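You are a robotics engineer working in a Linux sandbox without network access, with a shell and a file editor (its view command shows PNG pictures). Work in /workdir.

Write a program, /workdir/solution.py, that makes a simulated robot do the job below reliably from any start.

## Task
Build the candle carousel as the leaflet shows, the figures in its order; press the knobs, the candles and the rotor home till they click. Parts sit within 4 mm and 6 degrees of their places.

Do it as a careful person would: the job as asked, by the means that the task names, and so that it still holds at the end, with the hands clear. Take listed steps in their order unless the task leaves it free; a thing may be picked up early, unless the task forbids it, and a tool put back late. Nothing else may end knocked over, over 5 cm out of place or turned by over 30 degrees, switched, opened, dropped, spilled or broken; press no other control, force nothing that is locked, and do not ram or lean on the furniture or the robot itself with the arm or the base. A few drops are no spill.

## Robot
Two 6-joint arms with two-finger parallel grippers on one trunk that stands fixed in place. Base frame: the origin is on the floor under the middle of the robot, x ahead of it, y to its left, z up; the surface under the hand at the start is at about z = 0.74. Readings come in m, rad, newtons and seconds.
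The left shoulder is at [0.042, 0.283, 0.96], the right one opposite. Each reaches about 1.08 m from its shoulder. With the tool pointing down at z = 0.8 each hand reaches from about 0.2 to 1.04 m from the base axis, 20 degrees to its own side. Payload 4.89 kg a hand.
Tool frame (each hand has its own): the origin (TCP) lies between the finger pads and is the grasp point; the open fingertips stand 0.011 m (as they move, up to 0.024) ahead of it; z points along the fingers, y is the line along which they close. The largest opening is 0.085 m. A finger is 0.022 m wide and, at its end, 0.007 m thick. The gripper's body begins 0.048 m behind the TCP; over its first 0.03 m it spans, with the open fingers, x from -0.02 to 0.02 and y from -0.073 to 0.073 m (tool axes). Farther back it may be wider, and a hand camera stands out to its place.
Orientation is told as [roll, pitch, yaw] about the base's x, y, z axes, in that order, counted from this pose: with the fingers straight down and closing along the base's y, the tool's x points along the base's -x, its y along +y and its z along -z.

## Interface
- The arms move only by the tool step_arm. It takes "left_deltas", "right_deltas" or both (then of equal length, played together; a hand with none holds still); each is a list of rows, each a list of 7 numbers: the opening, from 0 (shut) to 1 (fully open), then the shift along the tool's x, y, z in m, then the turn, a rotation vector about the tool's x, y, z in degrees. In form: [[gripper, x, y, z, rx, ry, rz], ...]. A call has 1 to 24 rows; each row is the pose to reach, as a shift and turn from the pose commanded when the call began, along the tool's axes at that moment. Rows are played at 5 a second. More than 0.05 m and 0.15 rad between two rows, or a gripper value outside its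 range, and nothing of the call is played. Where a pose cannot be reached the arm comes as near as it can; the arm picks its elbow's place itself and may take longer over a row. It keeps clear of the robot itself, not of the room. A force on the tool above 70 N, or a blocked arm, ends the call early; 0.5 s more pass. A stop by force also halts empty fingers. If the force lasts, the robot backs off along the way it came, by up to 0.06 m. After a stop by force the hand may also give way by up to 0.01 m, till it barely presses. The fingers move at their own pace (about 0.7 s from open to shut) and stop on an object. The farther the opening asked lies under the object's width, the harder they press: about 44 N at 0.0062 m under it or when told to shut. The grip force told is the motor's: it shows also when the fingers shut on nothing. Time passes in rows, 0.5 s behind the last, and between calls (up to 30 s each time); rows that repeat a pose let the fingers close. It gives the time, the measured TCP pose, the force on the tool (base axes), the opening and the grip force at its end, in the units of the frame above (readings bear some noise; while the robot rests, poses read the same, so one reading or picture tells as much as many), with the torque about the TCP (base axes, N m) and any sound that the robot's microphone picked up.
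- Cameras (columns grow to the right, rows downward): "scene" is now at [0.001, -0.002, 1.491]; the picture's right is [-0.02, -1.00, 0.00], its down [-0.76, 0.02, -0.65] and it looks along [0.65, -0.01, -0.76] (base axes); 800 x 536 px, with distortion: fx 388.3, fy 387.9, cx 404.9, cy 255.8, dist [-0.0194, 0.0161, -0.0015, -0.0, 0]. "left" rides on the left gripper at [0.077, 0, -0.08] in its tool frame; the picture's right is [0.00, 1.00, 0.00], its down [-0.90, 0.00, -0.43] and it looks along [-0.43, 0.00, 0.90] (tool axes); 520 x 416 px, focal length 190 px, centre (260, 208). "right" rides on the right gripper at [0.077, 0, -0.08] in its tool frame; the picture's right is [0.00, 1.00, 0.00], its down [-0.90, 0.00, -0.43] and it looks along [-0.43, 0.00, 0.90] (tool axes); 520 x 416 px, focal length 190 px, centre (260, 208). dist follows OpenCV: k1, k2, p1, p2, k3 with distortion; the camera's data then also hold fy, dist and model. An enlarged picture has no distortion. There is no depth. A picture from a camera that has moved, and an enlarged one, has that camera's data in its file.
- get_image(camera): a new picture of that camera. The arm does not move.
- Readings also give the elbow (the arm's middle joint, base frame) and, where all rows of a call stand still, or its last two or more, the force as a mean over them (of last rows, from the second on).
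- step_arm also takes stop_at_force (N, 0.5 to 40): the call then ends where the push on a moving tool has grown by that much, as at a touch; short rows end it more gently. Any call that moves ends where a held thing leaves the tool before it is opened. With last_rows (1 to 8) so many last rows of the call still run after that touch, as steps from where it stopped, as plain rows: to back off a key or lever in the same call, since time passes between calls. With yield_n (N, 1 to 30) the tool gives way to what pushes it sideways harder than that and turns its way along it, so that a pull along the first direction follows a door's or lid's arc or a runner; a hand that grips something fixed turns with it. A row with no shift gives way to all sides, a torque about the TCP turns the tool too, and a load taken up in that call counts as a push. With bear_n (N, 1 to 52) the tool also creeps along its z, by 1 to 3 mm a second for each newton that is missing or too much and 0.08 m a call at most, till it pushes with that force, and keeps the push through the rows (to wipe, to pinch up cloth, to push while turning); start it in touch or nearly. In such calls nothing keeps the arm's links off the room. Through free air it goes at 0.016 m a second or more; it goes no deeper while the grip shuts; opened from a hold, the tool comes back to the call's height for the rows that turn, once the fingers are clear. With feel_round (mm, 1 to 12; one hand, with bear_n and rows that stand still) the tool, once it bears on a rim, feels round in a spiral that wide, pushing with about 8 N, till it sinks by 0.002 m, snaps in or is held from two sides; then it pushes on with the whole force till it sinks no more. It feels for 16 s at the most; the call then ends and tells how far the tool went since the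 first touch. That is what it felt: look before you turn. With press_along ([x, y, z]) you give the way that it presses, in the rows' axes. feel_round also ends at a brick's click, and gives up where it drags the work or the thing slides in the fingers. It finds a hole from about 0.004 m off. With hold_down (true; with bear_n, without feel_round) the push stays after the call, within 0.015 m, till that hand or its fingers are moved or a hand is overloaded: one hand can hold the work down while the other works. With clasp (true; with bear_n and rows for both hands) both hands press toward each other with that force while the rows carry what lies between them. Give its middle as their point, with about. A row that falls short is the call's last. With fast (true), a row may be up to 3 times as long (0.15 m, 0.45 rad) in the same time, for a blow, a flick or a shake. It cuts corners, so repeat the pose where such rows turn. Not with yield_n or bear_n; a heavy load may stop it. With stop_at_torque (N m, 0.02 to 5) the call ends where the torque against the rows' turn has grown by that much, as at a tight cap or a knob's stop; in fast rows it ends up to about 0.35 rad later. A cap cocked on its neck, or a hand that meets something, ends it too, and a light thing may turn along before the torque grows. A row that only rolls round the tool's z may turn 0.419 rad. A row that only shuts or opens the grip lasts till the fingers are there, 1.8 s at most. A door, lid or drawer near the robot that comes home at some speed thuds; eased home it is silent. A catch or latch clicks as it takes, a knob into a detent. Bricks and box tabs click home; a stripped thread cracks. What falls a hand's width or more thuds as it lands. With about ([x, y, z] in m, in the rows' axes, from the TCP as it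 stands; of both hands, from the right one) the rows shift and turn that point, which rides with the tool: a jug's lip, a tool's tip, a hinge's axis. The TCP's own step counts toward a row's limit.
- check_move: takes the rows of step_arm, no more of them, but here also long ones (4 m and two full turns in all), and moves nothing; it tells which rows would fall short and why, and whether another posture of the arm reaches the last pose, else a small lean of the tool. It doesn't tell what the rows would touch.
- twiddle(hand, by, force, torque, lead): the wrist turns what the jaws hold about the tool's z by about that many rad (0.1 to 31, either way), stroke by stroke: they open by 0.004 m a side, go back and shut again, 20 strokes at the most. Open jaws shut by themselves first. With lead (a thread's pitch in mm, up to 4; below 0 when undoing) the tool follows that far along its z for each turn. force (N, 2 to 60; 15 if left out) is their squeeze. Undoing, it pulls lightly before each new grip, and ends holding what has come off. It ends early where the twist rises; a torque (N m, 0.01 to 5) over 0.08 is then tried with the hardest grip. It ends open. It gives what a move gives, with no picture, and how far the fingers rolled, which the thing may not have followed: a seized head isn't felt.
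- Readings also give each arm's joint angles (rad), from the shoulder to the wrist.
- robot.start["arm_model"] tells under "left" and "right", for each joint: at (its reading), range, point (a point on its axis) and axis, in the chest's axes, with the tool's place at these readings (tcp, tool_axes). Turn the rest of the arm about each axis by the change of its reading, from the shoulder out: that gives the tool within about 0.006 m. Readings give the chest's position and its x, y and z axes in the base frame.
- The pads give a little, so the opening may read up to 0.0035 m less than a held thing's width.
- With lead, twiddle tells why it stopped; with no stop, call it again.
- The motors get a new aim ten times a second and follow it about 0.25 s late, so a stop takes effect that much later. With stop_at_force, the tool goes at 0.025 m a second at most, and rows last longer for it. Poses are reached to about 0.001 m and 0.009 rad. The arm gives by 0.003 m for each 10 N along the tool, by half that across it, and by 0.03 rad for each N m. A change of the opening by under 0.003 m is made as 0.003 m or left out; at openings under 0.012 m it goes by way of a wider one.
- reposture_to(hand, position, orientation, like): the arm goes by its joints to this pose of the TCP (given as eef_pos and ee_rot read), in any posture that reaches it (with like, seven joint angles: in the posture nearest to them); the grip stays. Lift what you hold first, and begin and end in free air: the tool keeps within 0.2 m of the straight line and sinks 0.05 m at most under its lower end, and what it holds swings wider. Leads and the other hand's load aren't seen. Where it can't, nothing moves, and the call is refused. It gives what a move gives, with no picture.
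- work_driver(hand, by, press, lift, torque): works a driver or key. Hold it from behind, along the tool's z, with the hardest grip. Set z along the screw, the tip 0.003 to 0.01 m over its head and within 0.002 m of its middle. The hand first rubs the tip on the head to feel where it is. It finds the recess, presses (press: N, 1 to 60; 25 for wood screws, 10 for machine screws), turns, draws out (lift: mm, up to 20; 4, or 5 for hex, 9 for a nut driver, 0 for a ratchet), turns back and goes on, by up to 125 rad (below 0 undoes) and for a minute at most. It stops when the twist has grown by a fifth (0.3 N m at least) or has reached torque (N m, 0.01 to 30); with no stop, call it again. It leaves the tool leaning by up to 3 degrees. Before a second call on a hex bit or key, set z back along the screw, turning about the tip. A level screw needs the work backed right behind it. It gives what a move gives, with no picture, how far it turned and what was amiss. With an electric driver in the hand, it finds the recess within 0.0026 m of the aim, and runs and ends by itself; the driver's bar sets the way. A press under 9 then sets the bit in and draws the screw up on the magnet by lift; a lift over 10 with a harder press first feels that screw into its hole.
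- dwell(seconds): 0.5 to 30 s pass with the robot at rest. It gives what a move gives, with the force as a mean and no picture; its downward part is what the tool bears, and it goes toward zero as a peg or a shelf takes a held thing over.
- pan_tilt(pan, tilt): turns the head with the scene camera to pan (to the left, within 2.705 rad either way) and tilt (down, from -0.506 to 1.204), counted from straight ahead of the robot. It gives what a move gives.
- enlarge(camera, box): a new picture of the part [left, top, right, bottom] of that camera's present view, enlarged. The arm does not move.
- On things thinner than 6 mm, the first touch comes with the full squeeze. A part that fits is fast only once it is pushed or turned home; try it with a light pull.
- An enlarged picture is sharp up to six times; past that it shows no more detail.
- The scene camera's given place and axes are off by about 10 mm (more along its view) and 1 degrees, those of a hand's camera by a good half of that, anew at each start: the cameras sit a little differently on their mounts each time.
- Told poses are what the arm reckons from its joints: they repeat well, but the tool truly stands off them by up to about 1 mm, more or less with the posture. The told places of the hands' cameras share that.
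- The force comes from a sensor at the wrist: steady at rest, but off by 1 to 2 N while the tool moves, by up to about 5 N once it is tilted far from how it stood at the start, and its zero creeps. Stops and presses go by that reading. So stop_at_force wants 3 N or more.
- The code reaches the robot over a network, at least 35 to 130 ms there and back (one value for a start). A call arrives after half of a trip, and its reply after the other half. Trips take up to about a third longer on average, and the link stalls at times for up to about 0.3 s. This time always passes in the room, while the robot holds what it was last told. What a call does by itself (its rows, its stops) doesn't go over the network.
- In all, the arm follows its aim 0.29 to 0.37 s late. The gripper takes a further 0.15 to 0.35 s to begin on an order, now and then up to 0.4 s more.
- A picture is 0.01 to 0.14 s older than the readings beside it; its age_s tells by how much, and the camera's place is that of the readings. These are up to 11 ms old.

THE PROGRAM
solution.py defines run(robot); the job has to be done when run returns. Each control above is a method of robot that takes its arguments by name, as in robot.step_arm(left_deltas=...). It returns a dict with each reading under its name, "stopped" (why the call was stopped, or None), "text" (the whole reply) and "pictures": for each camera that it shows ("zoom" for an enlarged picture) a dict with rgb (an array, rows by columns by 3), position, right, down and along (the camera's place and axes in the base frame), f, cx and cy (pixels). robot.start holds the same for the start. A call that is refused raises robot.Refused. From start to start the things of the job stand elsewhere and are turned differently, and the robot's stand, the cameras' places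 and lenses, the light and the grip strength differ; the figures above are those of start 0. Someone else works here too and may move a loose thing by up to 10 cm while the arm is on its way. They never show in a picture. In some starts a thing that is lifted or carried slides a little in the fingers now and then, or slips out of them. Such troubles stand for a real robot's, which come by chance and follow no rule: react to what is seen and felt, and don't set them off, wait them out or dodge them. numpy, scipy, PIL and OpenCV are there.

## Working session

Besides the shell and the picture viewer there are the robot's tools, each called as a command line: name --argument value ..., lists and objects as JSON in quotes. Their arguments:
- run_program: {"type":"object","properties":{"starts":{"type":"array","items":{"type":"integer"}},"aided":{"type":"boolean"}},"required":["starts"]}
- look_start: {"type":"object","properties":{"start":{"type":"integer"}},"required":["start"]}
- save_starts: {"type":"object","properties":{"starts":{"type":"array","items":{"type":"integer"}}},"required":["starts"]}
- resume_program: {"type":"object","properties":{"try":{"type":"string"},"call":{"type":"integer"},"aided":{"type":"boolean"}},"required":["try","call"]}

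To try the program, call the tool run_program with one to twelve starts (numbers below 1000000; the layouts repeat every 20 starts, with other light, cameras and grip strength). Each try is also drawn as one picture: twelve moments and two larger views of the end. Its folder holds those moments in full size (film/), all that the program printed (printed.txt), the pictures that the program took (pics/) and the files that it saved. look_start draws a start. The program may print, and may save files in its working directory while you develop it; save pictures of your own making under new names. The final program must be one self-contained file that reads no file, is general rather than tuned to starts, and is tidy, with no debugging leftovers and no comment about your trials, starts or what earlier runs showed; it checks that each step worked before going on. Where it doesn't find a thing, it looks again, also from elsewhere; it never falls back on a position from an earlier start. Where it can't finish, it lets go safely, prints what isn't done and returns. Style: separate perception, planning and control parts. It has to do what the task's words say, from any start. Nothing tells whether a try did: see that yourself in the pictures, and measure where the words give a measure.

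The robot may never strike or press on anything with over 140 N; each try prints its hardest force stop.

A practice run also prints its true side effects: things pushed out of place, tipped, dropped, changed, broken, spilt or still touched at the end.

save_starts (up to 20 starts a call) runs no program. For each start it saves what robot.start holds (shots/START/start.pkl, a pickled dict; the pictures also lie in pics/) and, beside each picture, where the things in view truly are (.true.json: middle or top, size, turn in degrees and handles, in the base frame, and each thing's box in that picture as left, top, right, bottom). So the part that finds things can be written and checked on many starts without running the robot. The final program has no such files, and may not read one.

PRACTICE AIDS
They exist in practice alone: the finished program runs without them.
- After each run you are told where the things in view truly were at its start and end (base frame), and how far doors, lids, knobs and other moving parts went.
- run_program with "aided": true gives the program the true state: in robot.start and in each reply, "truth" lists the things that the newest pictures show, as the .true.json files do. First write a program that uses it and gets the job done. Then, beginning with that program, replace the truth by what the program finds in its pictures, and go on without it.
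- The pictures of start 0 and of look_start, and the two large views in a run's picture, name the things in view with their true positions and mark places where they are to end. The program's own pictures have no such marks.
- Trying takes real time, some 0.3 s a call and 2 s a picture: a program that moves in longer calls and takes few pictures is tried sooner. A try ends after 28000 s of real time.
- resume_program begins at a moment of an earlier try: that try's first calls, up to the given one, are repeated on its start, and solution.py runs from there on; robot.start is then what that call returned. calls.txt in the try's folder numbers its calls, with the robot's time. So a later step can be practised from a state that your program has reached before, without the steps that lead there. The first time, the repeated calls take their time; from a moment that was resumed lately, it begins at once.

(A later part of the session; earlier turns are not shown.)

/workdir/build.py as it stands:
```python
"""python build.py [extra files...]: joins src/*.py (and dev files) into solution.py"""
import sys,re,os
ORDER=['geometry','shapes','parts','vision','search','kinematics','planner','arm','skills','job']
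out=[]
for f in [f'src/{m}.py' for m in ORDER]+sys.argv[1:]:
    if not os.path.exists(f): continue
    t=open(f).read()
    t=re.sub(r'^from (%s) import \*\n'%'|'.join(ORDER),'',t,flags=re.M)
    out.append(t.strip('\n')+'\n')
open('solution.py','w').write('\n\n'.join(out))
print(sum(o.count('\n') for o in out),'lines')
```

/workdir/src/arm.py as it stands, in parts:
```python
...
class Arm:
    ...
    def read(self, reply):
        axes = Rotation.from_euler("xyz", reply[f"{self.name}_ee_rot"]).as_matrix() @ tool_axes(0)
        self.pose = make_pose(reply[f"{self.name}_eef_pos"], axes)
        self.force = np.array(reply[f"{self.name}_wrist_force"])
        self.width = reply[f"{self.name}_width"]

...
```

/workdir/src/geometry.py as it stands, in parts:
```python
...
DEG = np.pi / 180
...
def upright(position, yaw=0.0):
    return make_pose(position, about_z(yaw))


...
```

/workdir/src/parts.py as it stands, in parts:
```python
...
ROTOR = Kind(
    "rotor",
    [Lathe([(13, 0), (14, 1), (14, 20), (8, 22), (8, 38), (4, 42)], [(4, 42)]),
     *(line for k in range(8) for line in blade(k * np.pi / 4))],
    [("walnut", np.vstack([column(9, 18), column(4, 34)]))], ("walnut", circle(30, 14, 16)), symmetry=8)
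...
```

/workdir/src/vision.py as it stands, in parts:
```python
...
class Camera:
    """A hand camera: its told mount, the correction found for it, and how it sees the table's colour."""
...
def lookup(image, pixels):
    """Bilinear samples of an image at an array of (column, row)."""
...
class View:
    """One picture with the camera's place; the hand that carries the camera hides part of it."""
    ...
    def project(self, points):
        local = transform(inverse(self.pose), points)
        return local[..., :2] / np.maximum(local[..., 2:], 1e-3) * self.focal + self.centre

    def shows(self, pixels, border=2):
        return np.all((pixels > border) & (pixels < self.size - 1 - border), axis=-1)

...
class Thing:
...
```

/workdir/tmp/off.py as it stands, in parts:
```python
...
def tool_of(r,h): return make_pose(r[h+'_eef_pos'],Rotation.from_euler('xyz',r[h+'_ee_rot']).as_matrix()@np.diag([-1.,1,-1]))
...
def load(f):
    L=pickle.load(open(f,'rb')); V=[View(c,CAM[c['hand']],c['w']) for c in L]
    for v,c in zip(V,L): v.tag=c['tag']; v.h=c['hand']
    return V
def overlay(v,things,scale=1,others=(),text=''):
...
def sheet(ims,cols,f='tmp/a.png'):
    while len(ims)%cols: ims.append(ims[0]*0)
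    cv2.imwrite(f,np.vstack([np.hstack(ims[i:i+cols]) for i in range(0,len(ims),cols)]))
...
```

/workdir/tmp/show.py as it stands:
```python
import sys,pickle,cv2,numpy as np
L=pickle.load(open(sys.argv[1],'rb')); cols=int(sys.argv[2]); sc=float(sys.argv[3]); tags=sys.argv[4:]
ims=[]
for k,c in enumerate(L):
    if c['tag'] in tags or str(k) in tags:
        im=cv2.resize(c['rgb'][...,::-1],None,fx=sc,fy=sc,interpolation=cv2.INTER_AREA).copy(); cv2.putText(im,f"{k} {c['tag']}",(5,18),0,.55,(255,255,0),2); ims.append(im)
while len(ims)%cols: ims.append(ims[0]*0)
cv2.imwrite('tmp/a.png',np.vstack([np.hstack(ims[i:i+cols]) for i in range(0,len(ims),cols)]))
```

run_program --starts '[10,11,12,13,14,15,16,17,18,19]'

```text
start 10: the program ran to its end; ended at 42 s after 34 calls; force stops 0; side effects: none; picture: runs/010_start10/film.png
truly, at the start (base frame, m): carousel base middle [0.657, 0.017, 0.756], turned -91.0 degrees; spindle bearing middle [0.524, -0.324, 0.749], turned 171.0 degrees; carousel spindle middle [0.811, -0.252, 0.832], turned 101.0 degrees; carousel turntable middle [0.51, 0.261, 0.752], turned 169.0 degrees; wooden fir middle [0.465, -0.133, 0.766], turned 11.0 degrees; wooden snowman middle [0.507, -0.189, 0.763], turned 123.0 degrees; wooden gnome middle [0.626, -0.234, 0.766], turned 129.0 degrees; carousel post middle [0.798, -0.184, 0.819], turned 101.0 degrees; carousel post middle [0.824, -0.32, 0.819], turned 101.0 degrees; carousel crossbar middle [0.809, 0.04, 0.745], turned 100.0 degrees; post knob middle [0.931, -0.29, 0.749], turned -5.0 degrees; post knob middle [0.515, -0.043, 0.749], turned -106.0 degrees; carousel rotor middle [0.767, 0.28, 0.761], turned -92.0 degrees; carousel candle middle [0.747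, -0.194, 0.778], turned 101.0 degrees; carousel candle middle [0.756, -0.239, 0.778], turned 101.0 degrees; carousel candle middle [0.764, -0.284, 0.778], turned 101.0 degrees
truly, at the end (base frame, m): carousel base middle [0.657, 0.017, 0.756], turned -91.0 degrees; spindle bearing middle [0.524, -0.324, 0.749], turned 171.0 degrees; carousel spindle middle [0.811, -0.252, 0.832], turned 101.0 degrees; carousel turntable middle [0.51, 0.261, 0.752], turned 169.0 degrees; wooden fir middle [0.465, -0.133, 0.766], turned 11.0 degrees; wooden snowman middle [0.507, -0.189, 0.763], turned 123.0 degrees; wooden gnome middle [0.626, -0.234, 0.766], turned 129.0 degrees; carousel post middle [0.798, -0.184, 0.819], turned 101.0 degrees; carousel post middle [0.824, -0.32, 0.819], turned 101.0 degrees; carousel crossbar middle [0.809, 0.04, 0.745], turned 100.0 degrees; post knob middle [0.931, -0.29, 0.749], turned -5.0 degrees; post knob middle [0.515, -0.043, 0.749], turned -106.0 degrees; carousel rotor middle [0.767, 0.28, 0.761], turned -92.0 degrees; carousel candle middle [0.747, -0.194, 0.778], turned 101.0 degrees; carousel candle middle [0.756, -0.239, 0.778], turned 101.0 degrees; carousel candle middle [0.764, -0.284, 0.778], turned 101.0 degrees

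start 11: the program ran to its end; ended at 41 s after 34 calls; force stops 0; side effects: none; picture: runs/010_start11/film.png
truly, at the start (base frame, m): carousel base middle [0.593, -0.048, 0.756], turned 171.0 degrees; spindle bearing middle [0.431, -0.224, 0.749], turned 107.0 degrees; carousel spindle middle [0.729, -0.359, 0.832], turned 92.0 degrees; carousel turntable middle [0.61, 0.231, 0.752], turned -180.0 degrees; wooden fir middle [0.876, -0.337, 0.766], turned -90.0 degrees; wooden snowman middle [0.762, -0.05, 0.763], turned -74.0 degrees; wooden gnome middle [0.586, -0.309, 0.766], turned 139.0 degrees; carousel post middle [0.727, -0.29, 0.819], turned 92.0 degrees; carousel post middle [0.731, -0.428, 0.819], turned 92.0 degrees; carousel crossbar middle [0.83, -0.098, 0.745], turned 89.0 degrees; post knob middle [0.612, -0.254, 0.749], turned -14.0 degrees; post knob middle [0.479, -0.409, 0.749], turned -7.0 degrees; carousel rotor middle [0.759, 0.202, 0.761], turned -179.0 degrees; carousel candle middle [0.675, -0.292, 0.778], turned 92.0 degrees; carousel candle middle [0.676, -0.338, 0.778], turned 92.0 degrees; carousel candle middle [0.678, -0.384, 0.778], turned 92.0 degrees
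truly, at the end (base frame, m): carousel base middle [0.593, -0.048, 0.756], turned 171.0 degrees; spindle bearing middle [0.431, -0.224, 0.749], turned 107.0 degrees; carousel spindle middle [0.729, -0.359, 0.832], turned 92.0 degrees; carousel turntable middle [0.61, 0.231, 0.752], turned -180.0 degrees; wooden fir middle [0.876, -0.337, 0.766], turned -90.0 degrees; wooden snowman middle [0.762, -0.05, 0.763], turned -74.0 degrees; wooden gnome middle [0.586, -0.309, 0.766], turned 139.0 degrees; carousel post middle [0.727, -0.29, 0.819], turned 92.0 degrees; carousel post middle [0.731, -0.428, 0.819], turned 92.0 degrees; carousel crossbar middle [0.83, -0.098, 0.745], turned 89.0 degrees; post knob middle [0.612, -0.254, 0.749], turned -14.0 degrees; post knob middle [0.479, -0.409, 0.749], turned -7.0 degrees; carousel rotor middle [0.759, 0.202, 0.761], turned -179.0 degrees; carousel candle middle [0.675, -0.292, 0.778], turned 92.0 degrees; carousel candle middle [0.676, -0.338, 0.778], turned 92.0 degrees; carousel candle middle [0.678, -0.384, 0.778], turned 92.0 degrees

start 12: the program ran to its end; ended at 43 s after 34 calls; force stops 0; side effects: none; picture: runs/010_start12/film.png
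truly, at the start (base frame, m): carousel base middle [0.713, -0.038, 0.756], turned -94.0 degrees; spindle bearing middle [0.566, -0.259, 0.749], turned -70.0 degrees; carousel spindle middle [0.859, -0.315, 0.832], turned 85.0 degrees; carousel turntable middle [0.506, 0.157, 0.752], turned 177.0 degrees; wooden fir middle [0.673, -0.216, 0.766], turned -10.0 degrees; wooden snowman middle [0.555, -0.146, 0.763], turned 116.0 degrees; wooden gnome middle [0.512, -0.013, 0.766], turned 38.0 degrees; carousel post middle [0.865, -0.246, 0.819], turned 85.0 degrees; carousel post middle [0.853, -0.383, 0.819], turned 85.0 degrees; carousel crossbar middle [0.86, -0.025, 0.745], turned 84.0 degrees; post knob middle [0.622, -0.381, 0.749], turned -67.0 degrees; post knob middle [0.486, -0.191, 0.749], turned -86.0 degrees; carousel rotor middle [0.714, 0.256, 0.761], turned 98.0 degrees; carousel candle middle [0.813, -0.241, 0.778], turned 85.0 degrees; carousel candle middle [0.809, -0.287, 0.778], turned 85.0 degrees; carousel candle middle [0.805, -0.333, 0.778], turned 85.0 degrees
truly, at the end (base frame, m): carousel base middle [0.713, -0.038, 0.756], turned -94.0 degrees; spindle bearing middle [0.566, -0.259, 0.749], turned -70.0 degrees; carousel spindle middle [0.859, -0.315, 0.832], turned 85.0 degrees; carousel turntable middle [0.506, 0.157, 0.752], turned 177.0 degrees; wooden fir middle [0.673, -0.216, 0.766], turned -10.0 degrees; wooden snowman middle [0.555, -0.146, 0.763], turned 116.0 degrees; wooden gnome middle [0.512, -0.013, 0.766], turned 38.0 degrees; carousel post middle [0.865, -0.246, 0.819], turned 85.0 degrees; carousel post middle [0.853, -0.383, 0.819], turned 85.0 degrees; carousel crossbar middle [0.86, -0.025, 0.745], turned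 84.0 degrees; post knob middle [0.622, -0.381, 0.749], turned -67.0 degrees; post knob middle [0.486, -0.191, 0.749], turned -86.0 degrees; carousel rotor middle [0.714, 0.256, 0.761], turned 98.0 degrees; carousel candle middle [0.813, -0.241, 0.778], turned 85.0 degrees; carousel candle middle [0.809, -0.287, 0.778], turned 85.0 degrees; carousel candle middle [0.805, -0.333, 0.778], turned 85.0 degrees

start 13: the program ran to its end; ended at 39 s after 34 calls; force stops 0; side effects: none; picture: runs/010_start13/film.png
truly, at the start (base frame, m): carousel base middle [0.663, 0.076, 0.756], turned -89.0 degrees; spindle bearing middle [0.502, -0.182, 0.749], turned -169.0 degrees; carousel spindle middle [0.784, -0.142, 0.832], turned 94.0 degrees; carousel turntable middle [0.458, 0.242, 0.752], turned 127.0 degrees; wooden fir middle [0.598, -0.167, 0.766], turned -119.0 degrees; wooden snowman middle [0.774, -0.271, 0.763], turned 129.0 degrees; wooden gnome middle [0.917, -0.257, 0.766], turned 73.0 degrees; carousel post middle [0.78, -0.073, 0.819], turned 94.0 degrees; carousel post middle [0.789, -0.211, 0.819], turned 94.0 degrees; carousel crossbar middle [0.493, -0.014, 0.745], turned 76.0 degrees; post knob middle [0.923, -0.203, 0.749], turned 144.0 degrees; post knob middle [0.596, -0.106, 0.749], turned 115.0 degrees; carousel rotor middle [0.706, 0.35, 0.761], turned 91.0 degrees; carousel candle middle [0.728, -0.077, 0.778], turned 94.0 degrees; carousel candle middle [0.731, -0.123, 0.778], turned 94.0 degrees; carousel candle middle [0.734, -0.168, 0.778], turned 94.0 degrees
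truly, at the end (base frame, m): carousel base middle [0.663, 0.076, 0.756], turned -89.0 degrees; spindle bearing middle [0.502, -0.182, 0.749], turned -169.0 degrees; carousel spindle middle [0.784, -0.142, 0.832], turned 94.0 degrees; carousel turntable middle [0.458, 0.242, 0.752], turned 127.0 degrees; wooden fir middle [0.598, -0.167, 0.766], turned -119.0 degrees; wooden snowman middle [0.774, -0.271, 0.763], turned 129.0 degrees; wooden gnome middle [0.917, -0.257, 0.766], turned 73.0 degrees; carousel post middle [0.78, -0.073, 0.819], turned 94.0 degrees; carousel post middle [0.789, -0.211, 0.819], turned 94.0 degrees; carousel crossbar middle [0.493, -0.014, 0.745], turned 76.0 degrees; post knob middle [0.923, -0.203, 0.749], turned 144.0 degrees; post knob middle [0.596, -0.106, 0.749], turned 115.0 degrees; carousel rotor middle [0.706, 0.35, 0.761], turned 91.0 degrees; carousel candle middle [0.728, -0.077, 0.778], turned 94.0 degrees; carousel candle middle [0.731, -0.123, 0.778], turned 94.0 degrees; carousel candle middle [0.734, -0.168, 0.778], turned 94.0 degrees

start 14: the program ran to its end; ended at 38 s after 34 calls; force stops 0; side effects: none; picture: runs/010_start14/film.png
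truly, at the start (base frame, m): carousel base middle [0.566, -0.091, 0.756], turned -20.0 degrees; spindle bearing middle [0.394, -0.377, 0.749], turned 154.0 degrees; carousel spindle middle [0.727, -0.341, 0.832], turned 88.0 degrees; carousel turntable middle [0.576, 0.201, 0.752], turned -77.0 degrees; wooden fir middle [0.784, -0.417, 0.766], turned -171.0 degrees; wooden snowman middle [0.541, -0.31, 0.763], turned 60.0 degrees; wooden gnome middle [0.461, -0.321, 0.766], turned -165.0 degrees; carousel post middle [0.729, -0.272, 0.819], turned 88.0 degrees; carousel post middle [0.724, -0.41, 0.819], turned 88.0 degrees; carousel crossbar middle [0.764, -0.067, 0.745], turned -91.0 degrees; post knob middle [0.856, -0.331, 0.749], turned 152.0 degrees; post knob middle [0.617, -0.274, 0.749], turned -102.0 degrees; carousel rotor middle [0.73, 0.135, 0.761], turned 90.0 degrees; carousel candle middle [0.677, -0.27, 0.778], turned 88.0 degrees; carousel candle middle [0.676, -0.316, 0.778], turned 88.0 degrees; carousel candle middle [0.674, -0.362, 0.778], turned 88.0 degrees
truly, at the end (base frame, m): carousel base middle [0.566, -0.091, 0.756], turned -20.0 degrees; spindle bearing middle [0.394, -0.377, 0.749], turned 154.0 degrees; carousel spindle middle [0.727, -0.341, 0.832], turned 88.0 degrees; carousel turntable middle [0.576, 0.201, 0.752], turned -77.0 degrees; wooden fir middle [0.784, -0.417, 0.766], turned -171.0 degrees; wooden snowman middle [0.541, -0.31, 0.763], turned 60.0 degrees; wooden gnome middle [0.461, -0.321, 0.766], turned -165.0 degrees; carousel post middle [0.729, -0.272, 0.819], turned 88.0 degrees; carousel post middle [0.724, -0.41, 0.819], turned 88.0 degrees; carousel crossbar middle [0.764, -0.067, 0.745], turned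 -91.0 degrees; post knob middle [0.856, -0.331, 0.749], turned 152.0 degrees; post knob middle [0.617, -0.274, 0.749], turned -102.0 degrees; carousel rotor middle [0.73, 0.135, 0.761], turned 90.0 degrees; carousel candle middle [0.677, -0.27, 0.778], turned 88.0 degrees; carousel candle middle [0.676, -0.316, 0.778], turned 88.0 degrees; carousel candle middle [0.674, -0.362, 0.778], turned 88.0 degrees

start 15: the program ran to its end; ended at 39 s after 34 calls; force stops 0; side effects: none; picture: runs/010_start15/film.png
truly, at the start (base frame, m): carousel base middle [0.615, 0.072, 0.756], turned -83.0 degrees; spindle bearing middle [0.412, -0.149, 0.749], turned 57.0 degrees; carousel spindle middle [0.72, -0.194, 0.832], turned 74.0 degrees; carousel turntable middle [0.422, 0.19, 0.752], turned 169.0 degrees; wooden fir middle [0.471, -0.024, 0.766], turned -31.0 degrees; wooden snowman middle [0.516, -0.145, 0.763], turned -135.0 degrees; wooden gnome middle [0.848, -0.218, 0.766], turned -38.0 degrees; carousel post middle [0.739, -0.127, 0.819], turned 74.0 degrees; carousel post middle [0.701, -0.26, 0.819], turned 74.0 degrees; carousel crossbar middle [0.761, 0.043, 0.745], turned -90.0 degrees; post knob middle [0.531, -0.071, 0.749], turned -152.0 degrees; post knob middle [0.426, -0.104, 0.749], turned -142.0 degrees; carousel rotor middle [0.68, 0.319, 0.761], turned 65.0 degrees; carousel candle middle [0.689, -0.113, 0.778], turned 74.0 degrees; carousel candle middle [0.676, -0.157, 0.778], turned 74.0 degrees; carousel candle middle [0.663, -0.201, 0.778], turned 74.0 degrees
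truly, at the end (base frame, m): carousel base middle [0.615, 0.072, 0.756], turned -83.0 degrees; spindle bearing middle [0.412, -0.149, 0.749], turned 57.0 degrees; carousel spindle middle [0.72, -0.194, 0.832], turned 74.0 degrees; carousel turntable middle [0.422, 0.19, 0.752], turned 169.0 degrees; wooden fir middle [0.471, -0.024, 0.766], turned -31.0 degrees; wooden snowman middle [0.516, -0.145, 0.763], turned -135.0 degrees; wooden gnome middle [0.848, -0.218, 0.766], turned -38.0 degrees; carousel post middle [0.739, -0.127, 0.819], turned 74.0 degrees; carousel post middle [0.701, -0.26, 0.819], turned 74.0 degrees; carousel crossbar middle [0.761, 0.043, 0.745], turned -90.0 degrees; post knob middle [0.531, -0.071, 0.749], turned -152.0 degrees; post knob middle [0.426, -0.104, 0.749], turned -142.0 degrees; carousel rotor middle [0.68, 0.319, 0.761], turned 65.0 degrees; carousel candle middle [0.689, -0.113, 0.778], turned 74.0 degrees; carousel candle middle [0.676, -0.157, 0.778], turned 74.0 degrees; carousel candle middle [0.663, -0.201, 0.778], turned 74.0 degrees

start 16: the program ran to its end; ended at 41 s after 34 calls; force stops 0; side effects: none; picture: runs/010_start16/film.png
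truly, at the start (base frame, m): carousel base middle [0.629, -0.038, 0.756], turned -4.0 degrees; spindle bearing middle [0.847, -0.389, 0.749], turned 171.0 degrees; carousel spindle middle [0.738, -0.258, 0.832], turned 103.0 degrees; carousel turntable middle [0.449, 0.181, 0.752], turned 43.0 degrees; wooden fir middle [0.449, -0.291, 0.766], turned -22.0 degrees; wooden snowman middle [0.594, -0.27, 0.763], turned 47.0 degrees; wooden gnome middle [0.437, -0.125, 0.766], turned 104.0 degrees; carousel post middle [0.722, -0.191, 0.819], turned 103.0 degrees; carousel post middle [0.754, -0.325, 0.819], turned 103.0 degrees; carousel crossbar middle [0.785, -0.049, 0.745], turned 92.0 degrees; post knob middle [0.5, -0.294, 0.749], turned -117.0 degrees; post knob middle [0.484, -0.079, 0.749], turned -33.0 degrees; carousel rotor middle [0.65, 0.191, 0.761], turned 121.0 degrees; carousel candle middle [0.672, -0.203, 0.778], turned 103.0 degrees; carousel candle middle [0.682, -0.248, 0.778], turned 103.0 degrees; carousel candle middle [0.693, -0.292, 0.778], turned 103.0 degrees
truly, at the end (base frame, m): carousel base middle [0.629, -0.038, 0.756], turned -4.0 degrees; spindle bearing middle [0.847, -0.389, 0.749], turned 171.0 degrees; carousel spindle middle [0.738, -0.258, 0.832], turned 103.0 degrees; carousel turntable middle [0.449, 0.181, 0.752], turned 43.0 degrees; wooden fir middle [0.449, -0.291, 0.766], turned -22.0 degrees; wooden snowman middle [0.594, -0.27, 0.763], turned 47.0 degrees; wooden gnome middle [0.437, -0.125, 0.766], turned 104.0 degrees; carousel post middle [0.722, -0.191, 0.819], turned 103.0 degrees; carousel post middle [0.754, -0.325, 0.819], turned 103.0 degrees; carousel crossbar middle [0.785, -0.049, 0.745], turned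 92.0 degrees; post knob middle [0.5, -0.294, 0.749], turned -117.0 degrees; post knob middle [0.484, -0.079, 0.749], turned -33.0 degrees; carousel rotor middle [0.65, 0.191, 0.761], turned 121.0 degrees; carousel candle middle [0.672, -0.203, 0.778], turned 103.0 degrees; carousel candle middle [0.682, -0.248, 0.778], turned 103.0 degrees; carousel candle middle [0.693, -0.292, 0.778], turned 103.0 degrees

start 17: the program ran to its end; ended at 39 s after 34 calls; force stops 0; side effects: none; picture: runs/010_start17/film.png
truly, at the start (base frame, m): carousel base middle [0.699, -0.045, 0.756], turned -90.0 degrees; spindle bearing middle [0.563, -0.163, 0.749], turned 146.0 degrees; carousel spindle middle [0.873, -0.284, 0.832], turned 94.0 degrees; carousel turntable middle [0.565, 0.178, 0.752], turned 73.0 degrees; wooden fir middle [0.737, -0.343, 0.766], turned -65.0 degrees; wooden snowman middle [0.721, -0.27, 0.763], turned 76.0 degrees; wooden gnome middle [0.945, -0.33, 0.766], turned 16.0 degrees; carousel post middle [0.868, -0.215, 0.819], turned 94.0 degrees; carousel post middle [0.878, -0.353, 0.819], turned 94.0 degrees; carousel crossbar middle [0.862, -0.028, 0.745], turned -70.0 degrees; post knob middle [0.532, 0.003, 0.749], turned -52.0 degrees; post knob middle [0.623, -0.243, 0.749], turned 165.0 degrees; carousel rotor middle [0.728, 0.262, 0.761], turned -92.0 degrees; carousel candle middle [0.816, -0.219, 0.778], turned 94.0 degrees; carousel candle middle [0.82, -0.265, 0.778], turned 94.0 degrees; carousel candle middle [0.823, -0.311, 0.778], turned 94.0 degrees
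truly, at the end (base frame, m): carousel base middle [0.699, -0.045, 0.756], turned -90.0 degrees; spindle bearing middle [0.563, -0.163, 0.749], turned 146.0 degrees; carousel spindle middle [0.873, -0.284, 0.832], turned 94.0 degrees; carousel turntable middle [0.565, 0.178, 0.752], turned 73.0 degrees; wooden fir middle [0.737, -0.343, 0.766], turned -65.0 degrees; wooden snowman middle [0.721, -0.27, 0.763], turned 76.0 degrees; wooden gnome middle [0.945, -0.33, 0.766], turned 16.0 degrees; carousel post middle [0.868, -0.215, 0.819], turned 94.0 degrees; carousel post middle [0.878, -0.353, 0.819], turned 94.0 degrees; carousel crossbar middle [0.862, -0.028, 0.745], turned -70.0 degrees; post knob middle [0.532, 0.003, 0.749], turned -52.0 degrees; post knob middle [0.623, -0.243, 0.749], turned 165.0 degrees; carousel rotor middle [0.728, 0.262, 0.761], turned -92.0 degrees; carousel candle middle [0.816, -0.219, 0.778], turned 94.0 degrees; carousel candle middle [0.82, -0.265, 0.778], turned 94.0 degrees; carousel candle middle [0.823, -0.311, 0.778], turned 94.0 degrees

start 18: the program ran to its end; ended at 42 s after 34 calls; force stops 0; side effects: none; picture: runs/010_start18/film.png
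truly, at the start (base frame, m): carousel base middle [0.604, 0.074, 0.756], turned -90.0 degrees; spindle bearing middle [0.581, -0.173, 0.749], turned -145.0 degrees; carousel spindle middle [0.763, -0.161, 0.832], turned 79.0 degrees; carousel turntable middle [0.502, 0.283, 0.752], turned -96.0 degrees; wooden fir middle [0.392, -0.002, 0.766], turned 161.0 degrees; wooden snowman middle [0.487, -0.179, 0.763], turned -154.0 degrees; wooden gnome middle [0.517, -0.058, 0.766], turned 78.0 degrees; carousel post middle [0.776, -0.094, 0.819], turned 79.0 degrees; carousel post middle [0.75, -0.229, 0.819], turned 79.0 degrees; carousel crossbar middle [0.767, 0.098, 0.745], turned -90.0 degrees; post knob middle [0.434, -0.245, 0.749], turned -174.0 degrees; post knob middle [0.462, 0.034, 0.749], turned -148.0 degrees; carousel rotor middle [0.689, 0.297, 0.761], turned 76.0 degrees; carousel candle middle [0.725, -0.084, 0.778], turned 79.0 degrees; carousel candle middle [0.716, -0.129, 0.778], turned 79.0 degrees; carousel candle middle [0.707, -0.174, 0.778], turned 79.0 degrees
truly, at the end (base frame, m): carousel base middle [0.604, 0.074, 0.756], turned -90.0 degrees; spindle bearing middle [0.581, -0.173, 0.749], turned -145.0 degrees; carousel spindle middle [0.763, -0.161, 0.832], turned 79.0 degrees; carousel turntable middle [0.502, 0.283, 0.752], turned -96.0 degrees; wooden fir middle [0.392, -0.002, 0.766], turned 161.0 degrees; wooden snowman middle [0.487, -0.179, 0.763], turned -154.0 degrees; wooden gnome middle [0.517, -0.058, 0.766], turned 78.0 degrees; carousel post middle [0.776, -0.094, 0.819], turned 79.0 degrees; carousel post middle [0.75, -0.229, 0.819], turned 79.0 degrees; carousel crossbar middle [0.767, 0.098, 0.745], turned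 -90.0 degrees; post knob middle [0.434, -0.245, 0.749], turned -174.0 degrees; post knob middle [0.462, 0.034, 0.749], turned -148.0 degrees; carousel rotor middle [0.689, 0.297, 0.761], turned 76.0 degrees; carousel candle middle [0.725, -0.084, 0.778], turned 79.0 degrees; carousel candle middle [0.716, -0.129, 0.778], turned 79.0 degrees; carousel candle middle [0.707, -0.174, 0.778], turned 79.0 degrees

start 19: the program ran to its end; ended at 40 s after 34 calls; force stops 0; side effects: none; picture: runs/010_start19/film.png
truly, at the start (base frame, m): carousel base middle [0.668, -0.019, 0.756], turned -89.0 degrees; spindle bearing middle [0.643, -0.319, 0.749], turned 36.0 degrees; carousel spindle middle [0.82, -0.242, 0.832], turned 89.0 degrees; carousel turntable middle [0.478, 0.147, 0.752], turned 21.0 degrees; wooden fir middle [0.825, 0.018, 0.766], turned 2.0 degrees; wooden snowman middle [0.533, -0.24, 0.763], turned 161.0 degrees; wooden gnome middle [0.569, -0.151, 0.766], turned 13.0 degrees; carousel post middle [0.821, -0.173, 0.819], turned 89.0 degrees; carousel post middle [0.819, -0.311, 0.819], turned 89.0 degrees; carousel crossbar middle [0.484, -0.045, 0.745], turned 95.0 degrees; post knob middle [0.417, -0.254, 0.749], turned -8.0 degrees; post knob middle [0.592, -0.254, 0.749], turned 47.0 degrees; carousel rotor middle [0.746, 0.193, 0.761], turned 103.0 degrees; carousel candle middle [0.769, -0.172, 0.778], turned 89.0 degrees; carousel candle middle [0.769, -0.218, 0.778], turned 89.0 degrees; carousel candle middle [0.768, -0.264, 0.778], turned 89.0 degrees
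truly, at the end (base frame, m): carousel base middle [0.668, -0.019, 0.756], turned -89.0 degrees; spindle bearing middle [0.643, -0.319, 0.749], turned 36.0 degrees; carousel spindle middle [0.82, -0.242, 0.832], turned 89.0 degrees; carousel turntable middle [0.478, 0.147, 0.752], turned 21.0 degrees; wooden fir middle [0.825, 0.018, 0.766], turned 2.0 degrees; wooden snowman middle [0.533, -0.24, 0.763], turned 161.0 degrees; wooden gnome middle [0.569, -0.151, 0.766], turned 13.0 degrees; carousel post middle [0.821, -0.173, 0.819], turned 89.0 degrees; carousel post middle [0.819, -0.311, 0.819], turned 89.0 degrees; carousel crossbar middle [0.484, -0.045, 0.745], turned 95.0 degrees; post knob middle [0.417, -0.254, 0.749], turned -8.0 degrees; post knob middle [0.592, -0.254, 0.749], turned 47.0 degrees; carousel rotor middle [0.746, 0.193, 0.761], turned 103.0 degrees; carousel candle middle [0.769, -0.172, 0.778], turned 89.0 degrees; carousel candle middle [0.769, -0.218, 0.778], turned 89.0 degrees; carousel candle middle [0.768, -0.264, 0.778], turned 89.0 degrees
```

```bash
cd /workdir
ls runs | tail -12; python tmp/show.py runs/009_start8/log.pkl 5 0.8 tile
```

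```text
009_start8
009_start9
010_start10
010_start11
010_start12
010_start13
010_start14
010_start15
010_start16
010_start17
010_start18
010_start19
```

```bash
cd /workdir; ls src; ls runs/010_start19; python tmp/show.py runs/009_start8/log.pkl 5 0.8 tile
```

```text
arm.py
geometry.py
kinematics.py
parts.py
shapes.py
vision.py
calls.txt
film
film.png
log.pkl
pics
printed.txt
solution.py
```

View /workdir/tmp/a.png

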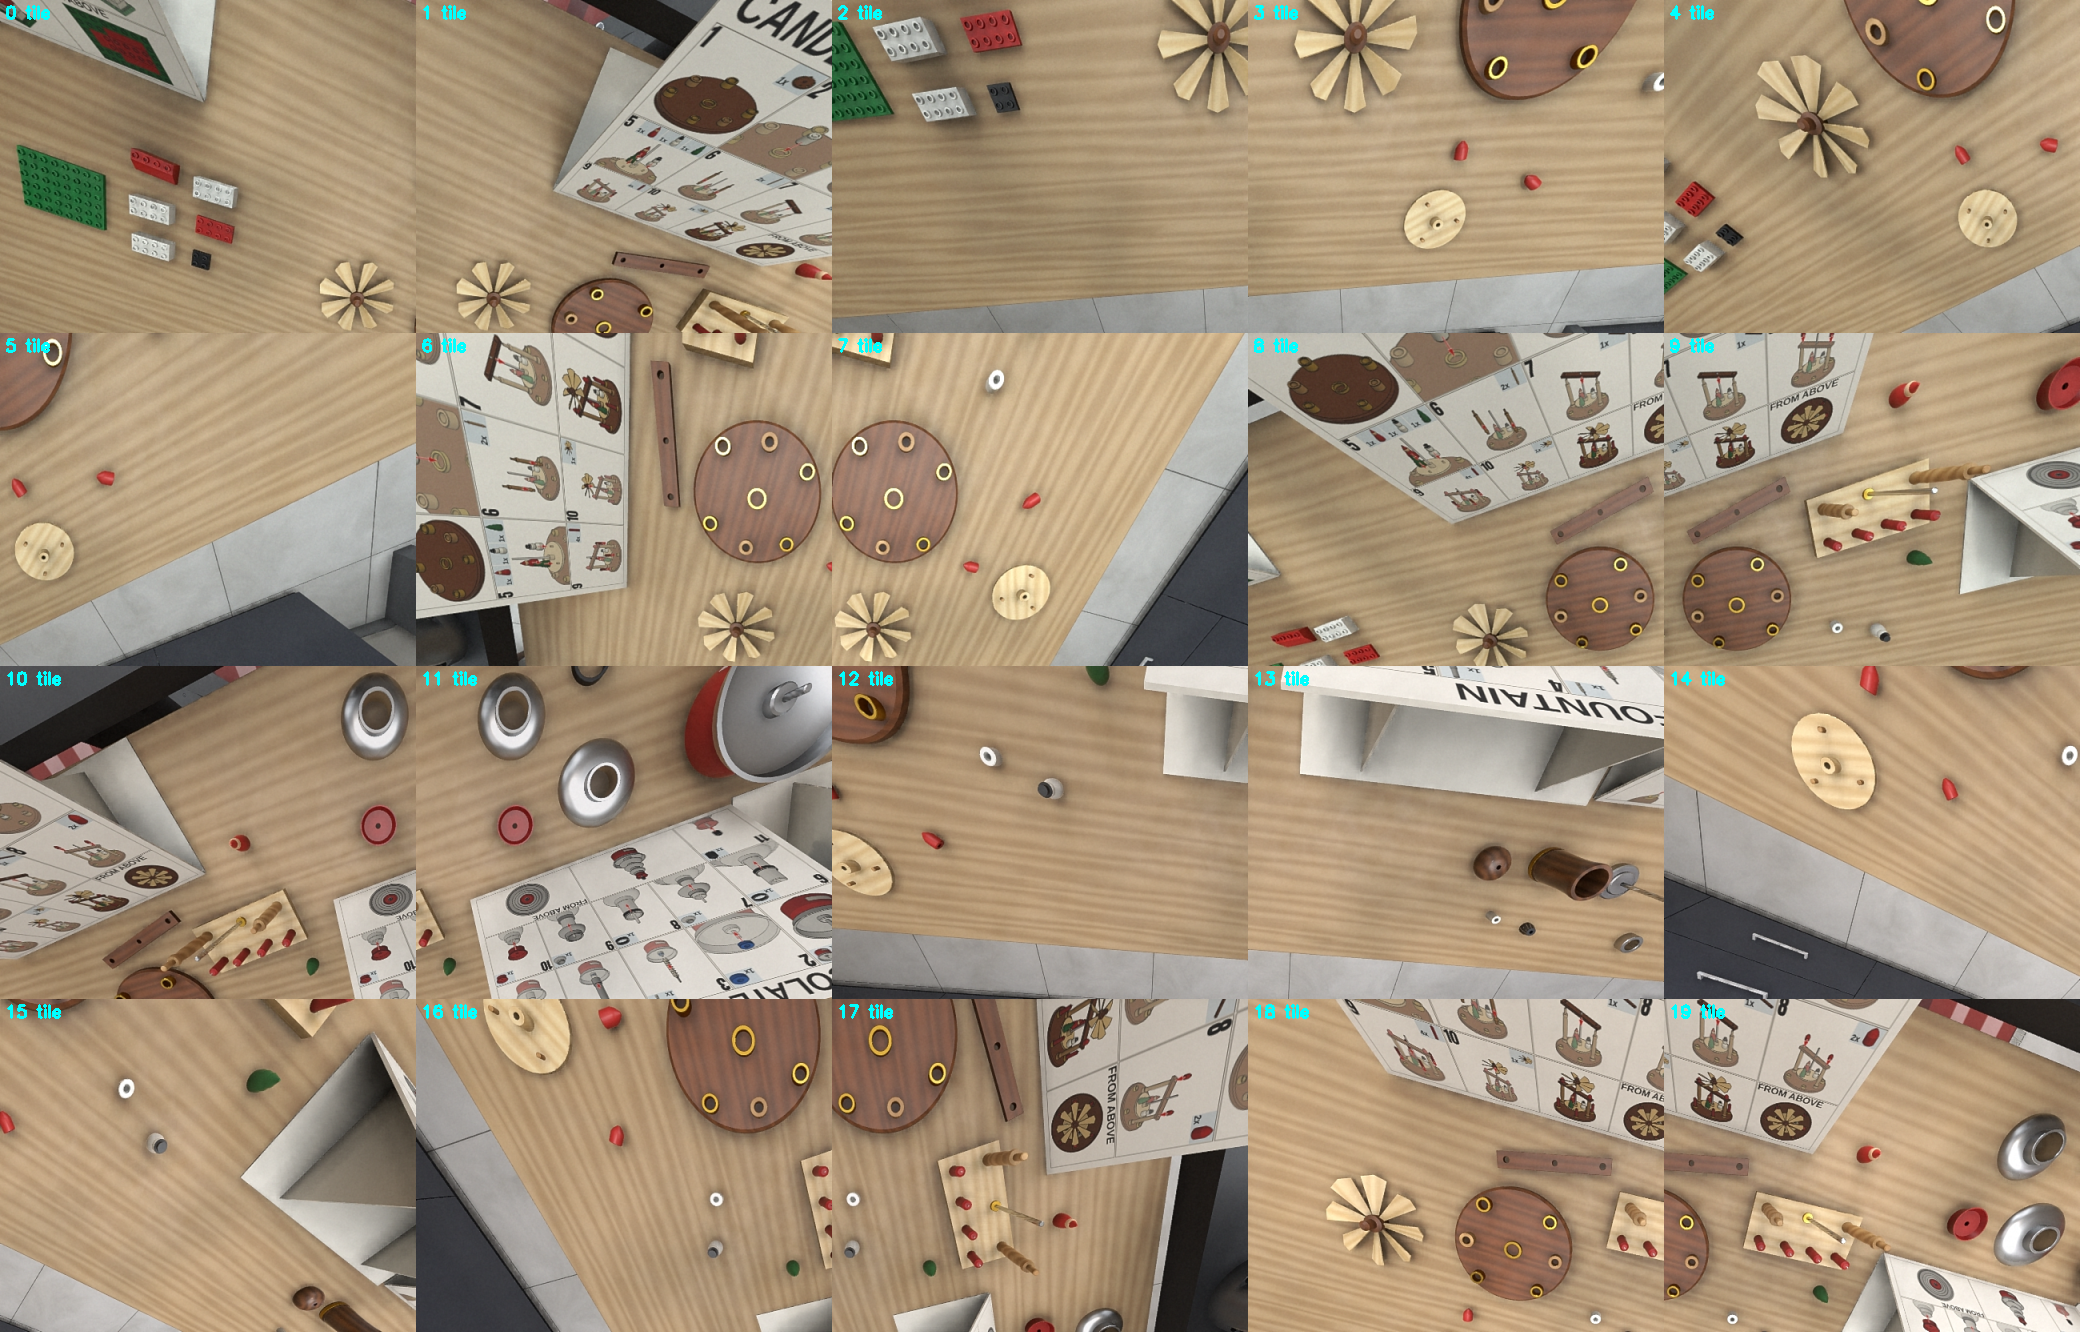

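```bash
cd /workdir; cat >> tmp/off.py <<'EOF'
import json,glob
def survey(k):
    st=pickle.load(open(f'shots/{k}/start.pkl','rb'))
    cams={h:Camera(st['pictures'][h],tool_of(st,h)) for h in('left','right')}
    L=pickle.load(open(f'runs/{"009" if k<10 else "010"}_start{k}/log.pkl','rb'))
    return cams,[View(c,cams[c['hand']],c['w']) for c in L]
def truth(k): return json.load(open(f'shots/{k}/pics/000_scene.true.json'))['things']
def rect(v,origin,ex,ey,w,h,px=.001):
    g=np.stack(np.meshgrid(np.arange(w),np.arange(h)),-1)*px
    P=np.array(origin)+g[...,:1]*np.array(ex)+g[...,1:]*np.array(ey); uv=v.project(P)
    im=lookup(v.rgb,uv); im[~v.shows(uv,0)]=0; return im[...,::-1].copy()
EOF
cat > tmp/t4.py <<'EOF'
exec(open('tmp/off.py').read())
V=load('runs/007_start0/log.pkl')
k=Thing(ROTOR,upright([.709,.251,.74],86*DEG))
ims=[overlay(V[i],[],1) for i in (53,54,55)]
ims.append(cv2.resize(rect(V[54],[.8,.351,.751],[0,-1,0],[-1,0,0],520,416,.0004),(520,416)))
for k in (8,14,15,16,17,18,19):
    cams,W=survey(k); b=truth(k)[0]['centre']; X=np.array([b[0]+(.3 if k!=8 else -.3),b[1]+.05,.87])
    best=min(W,key=lambda v:np.linalg.norm(v.project(X)-[260,208])); ims.append(overlay(best,[],text=str(k)))
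sheet(ims,4)
EOF
python tmp/t4.py
```

```text
(no output)
```

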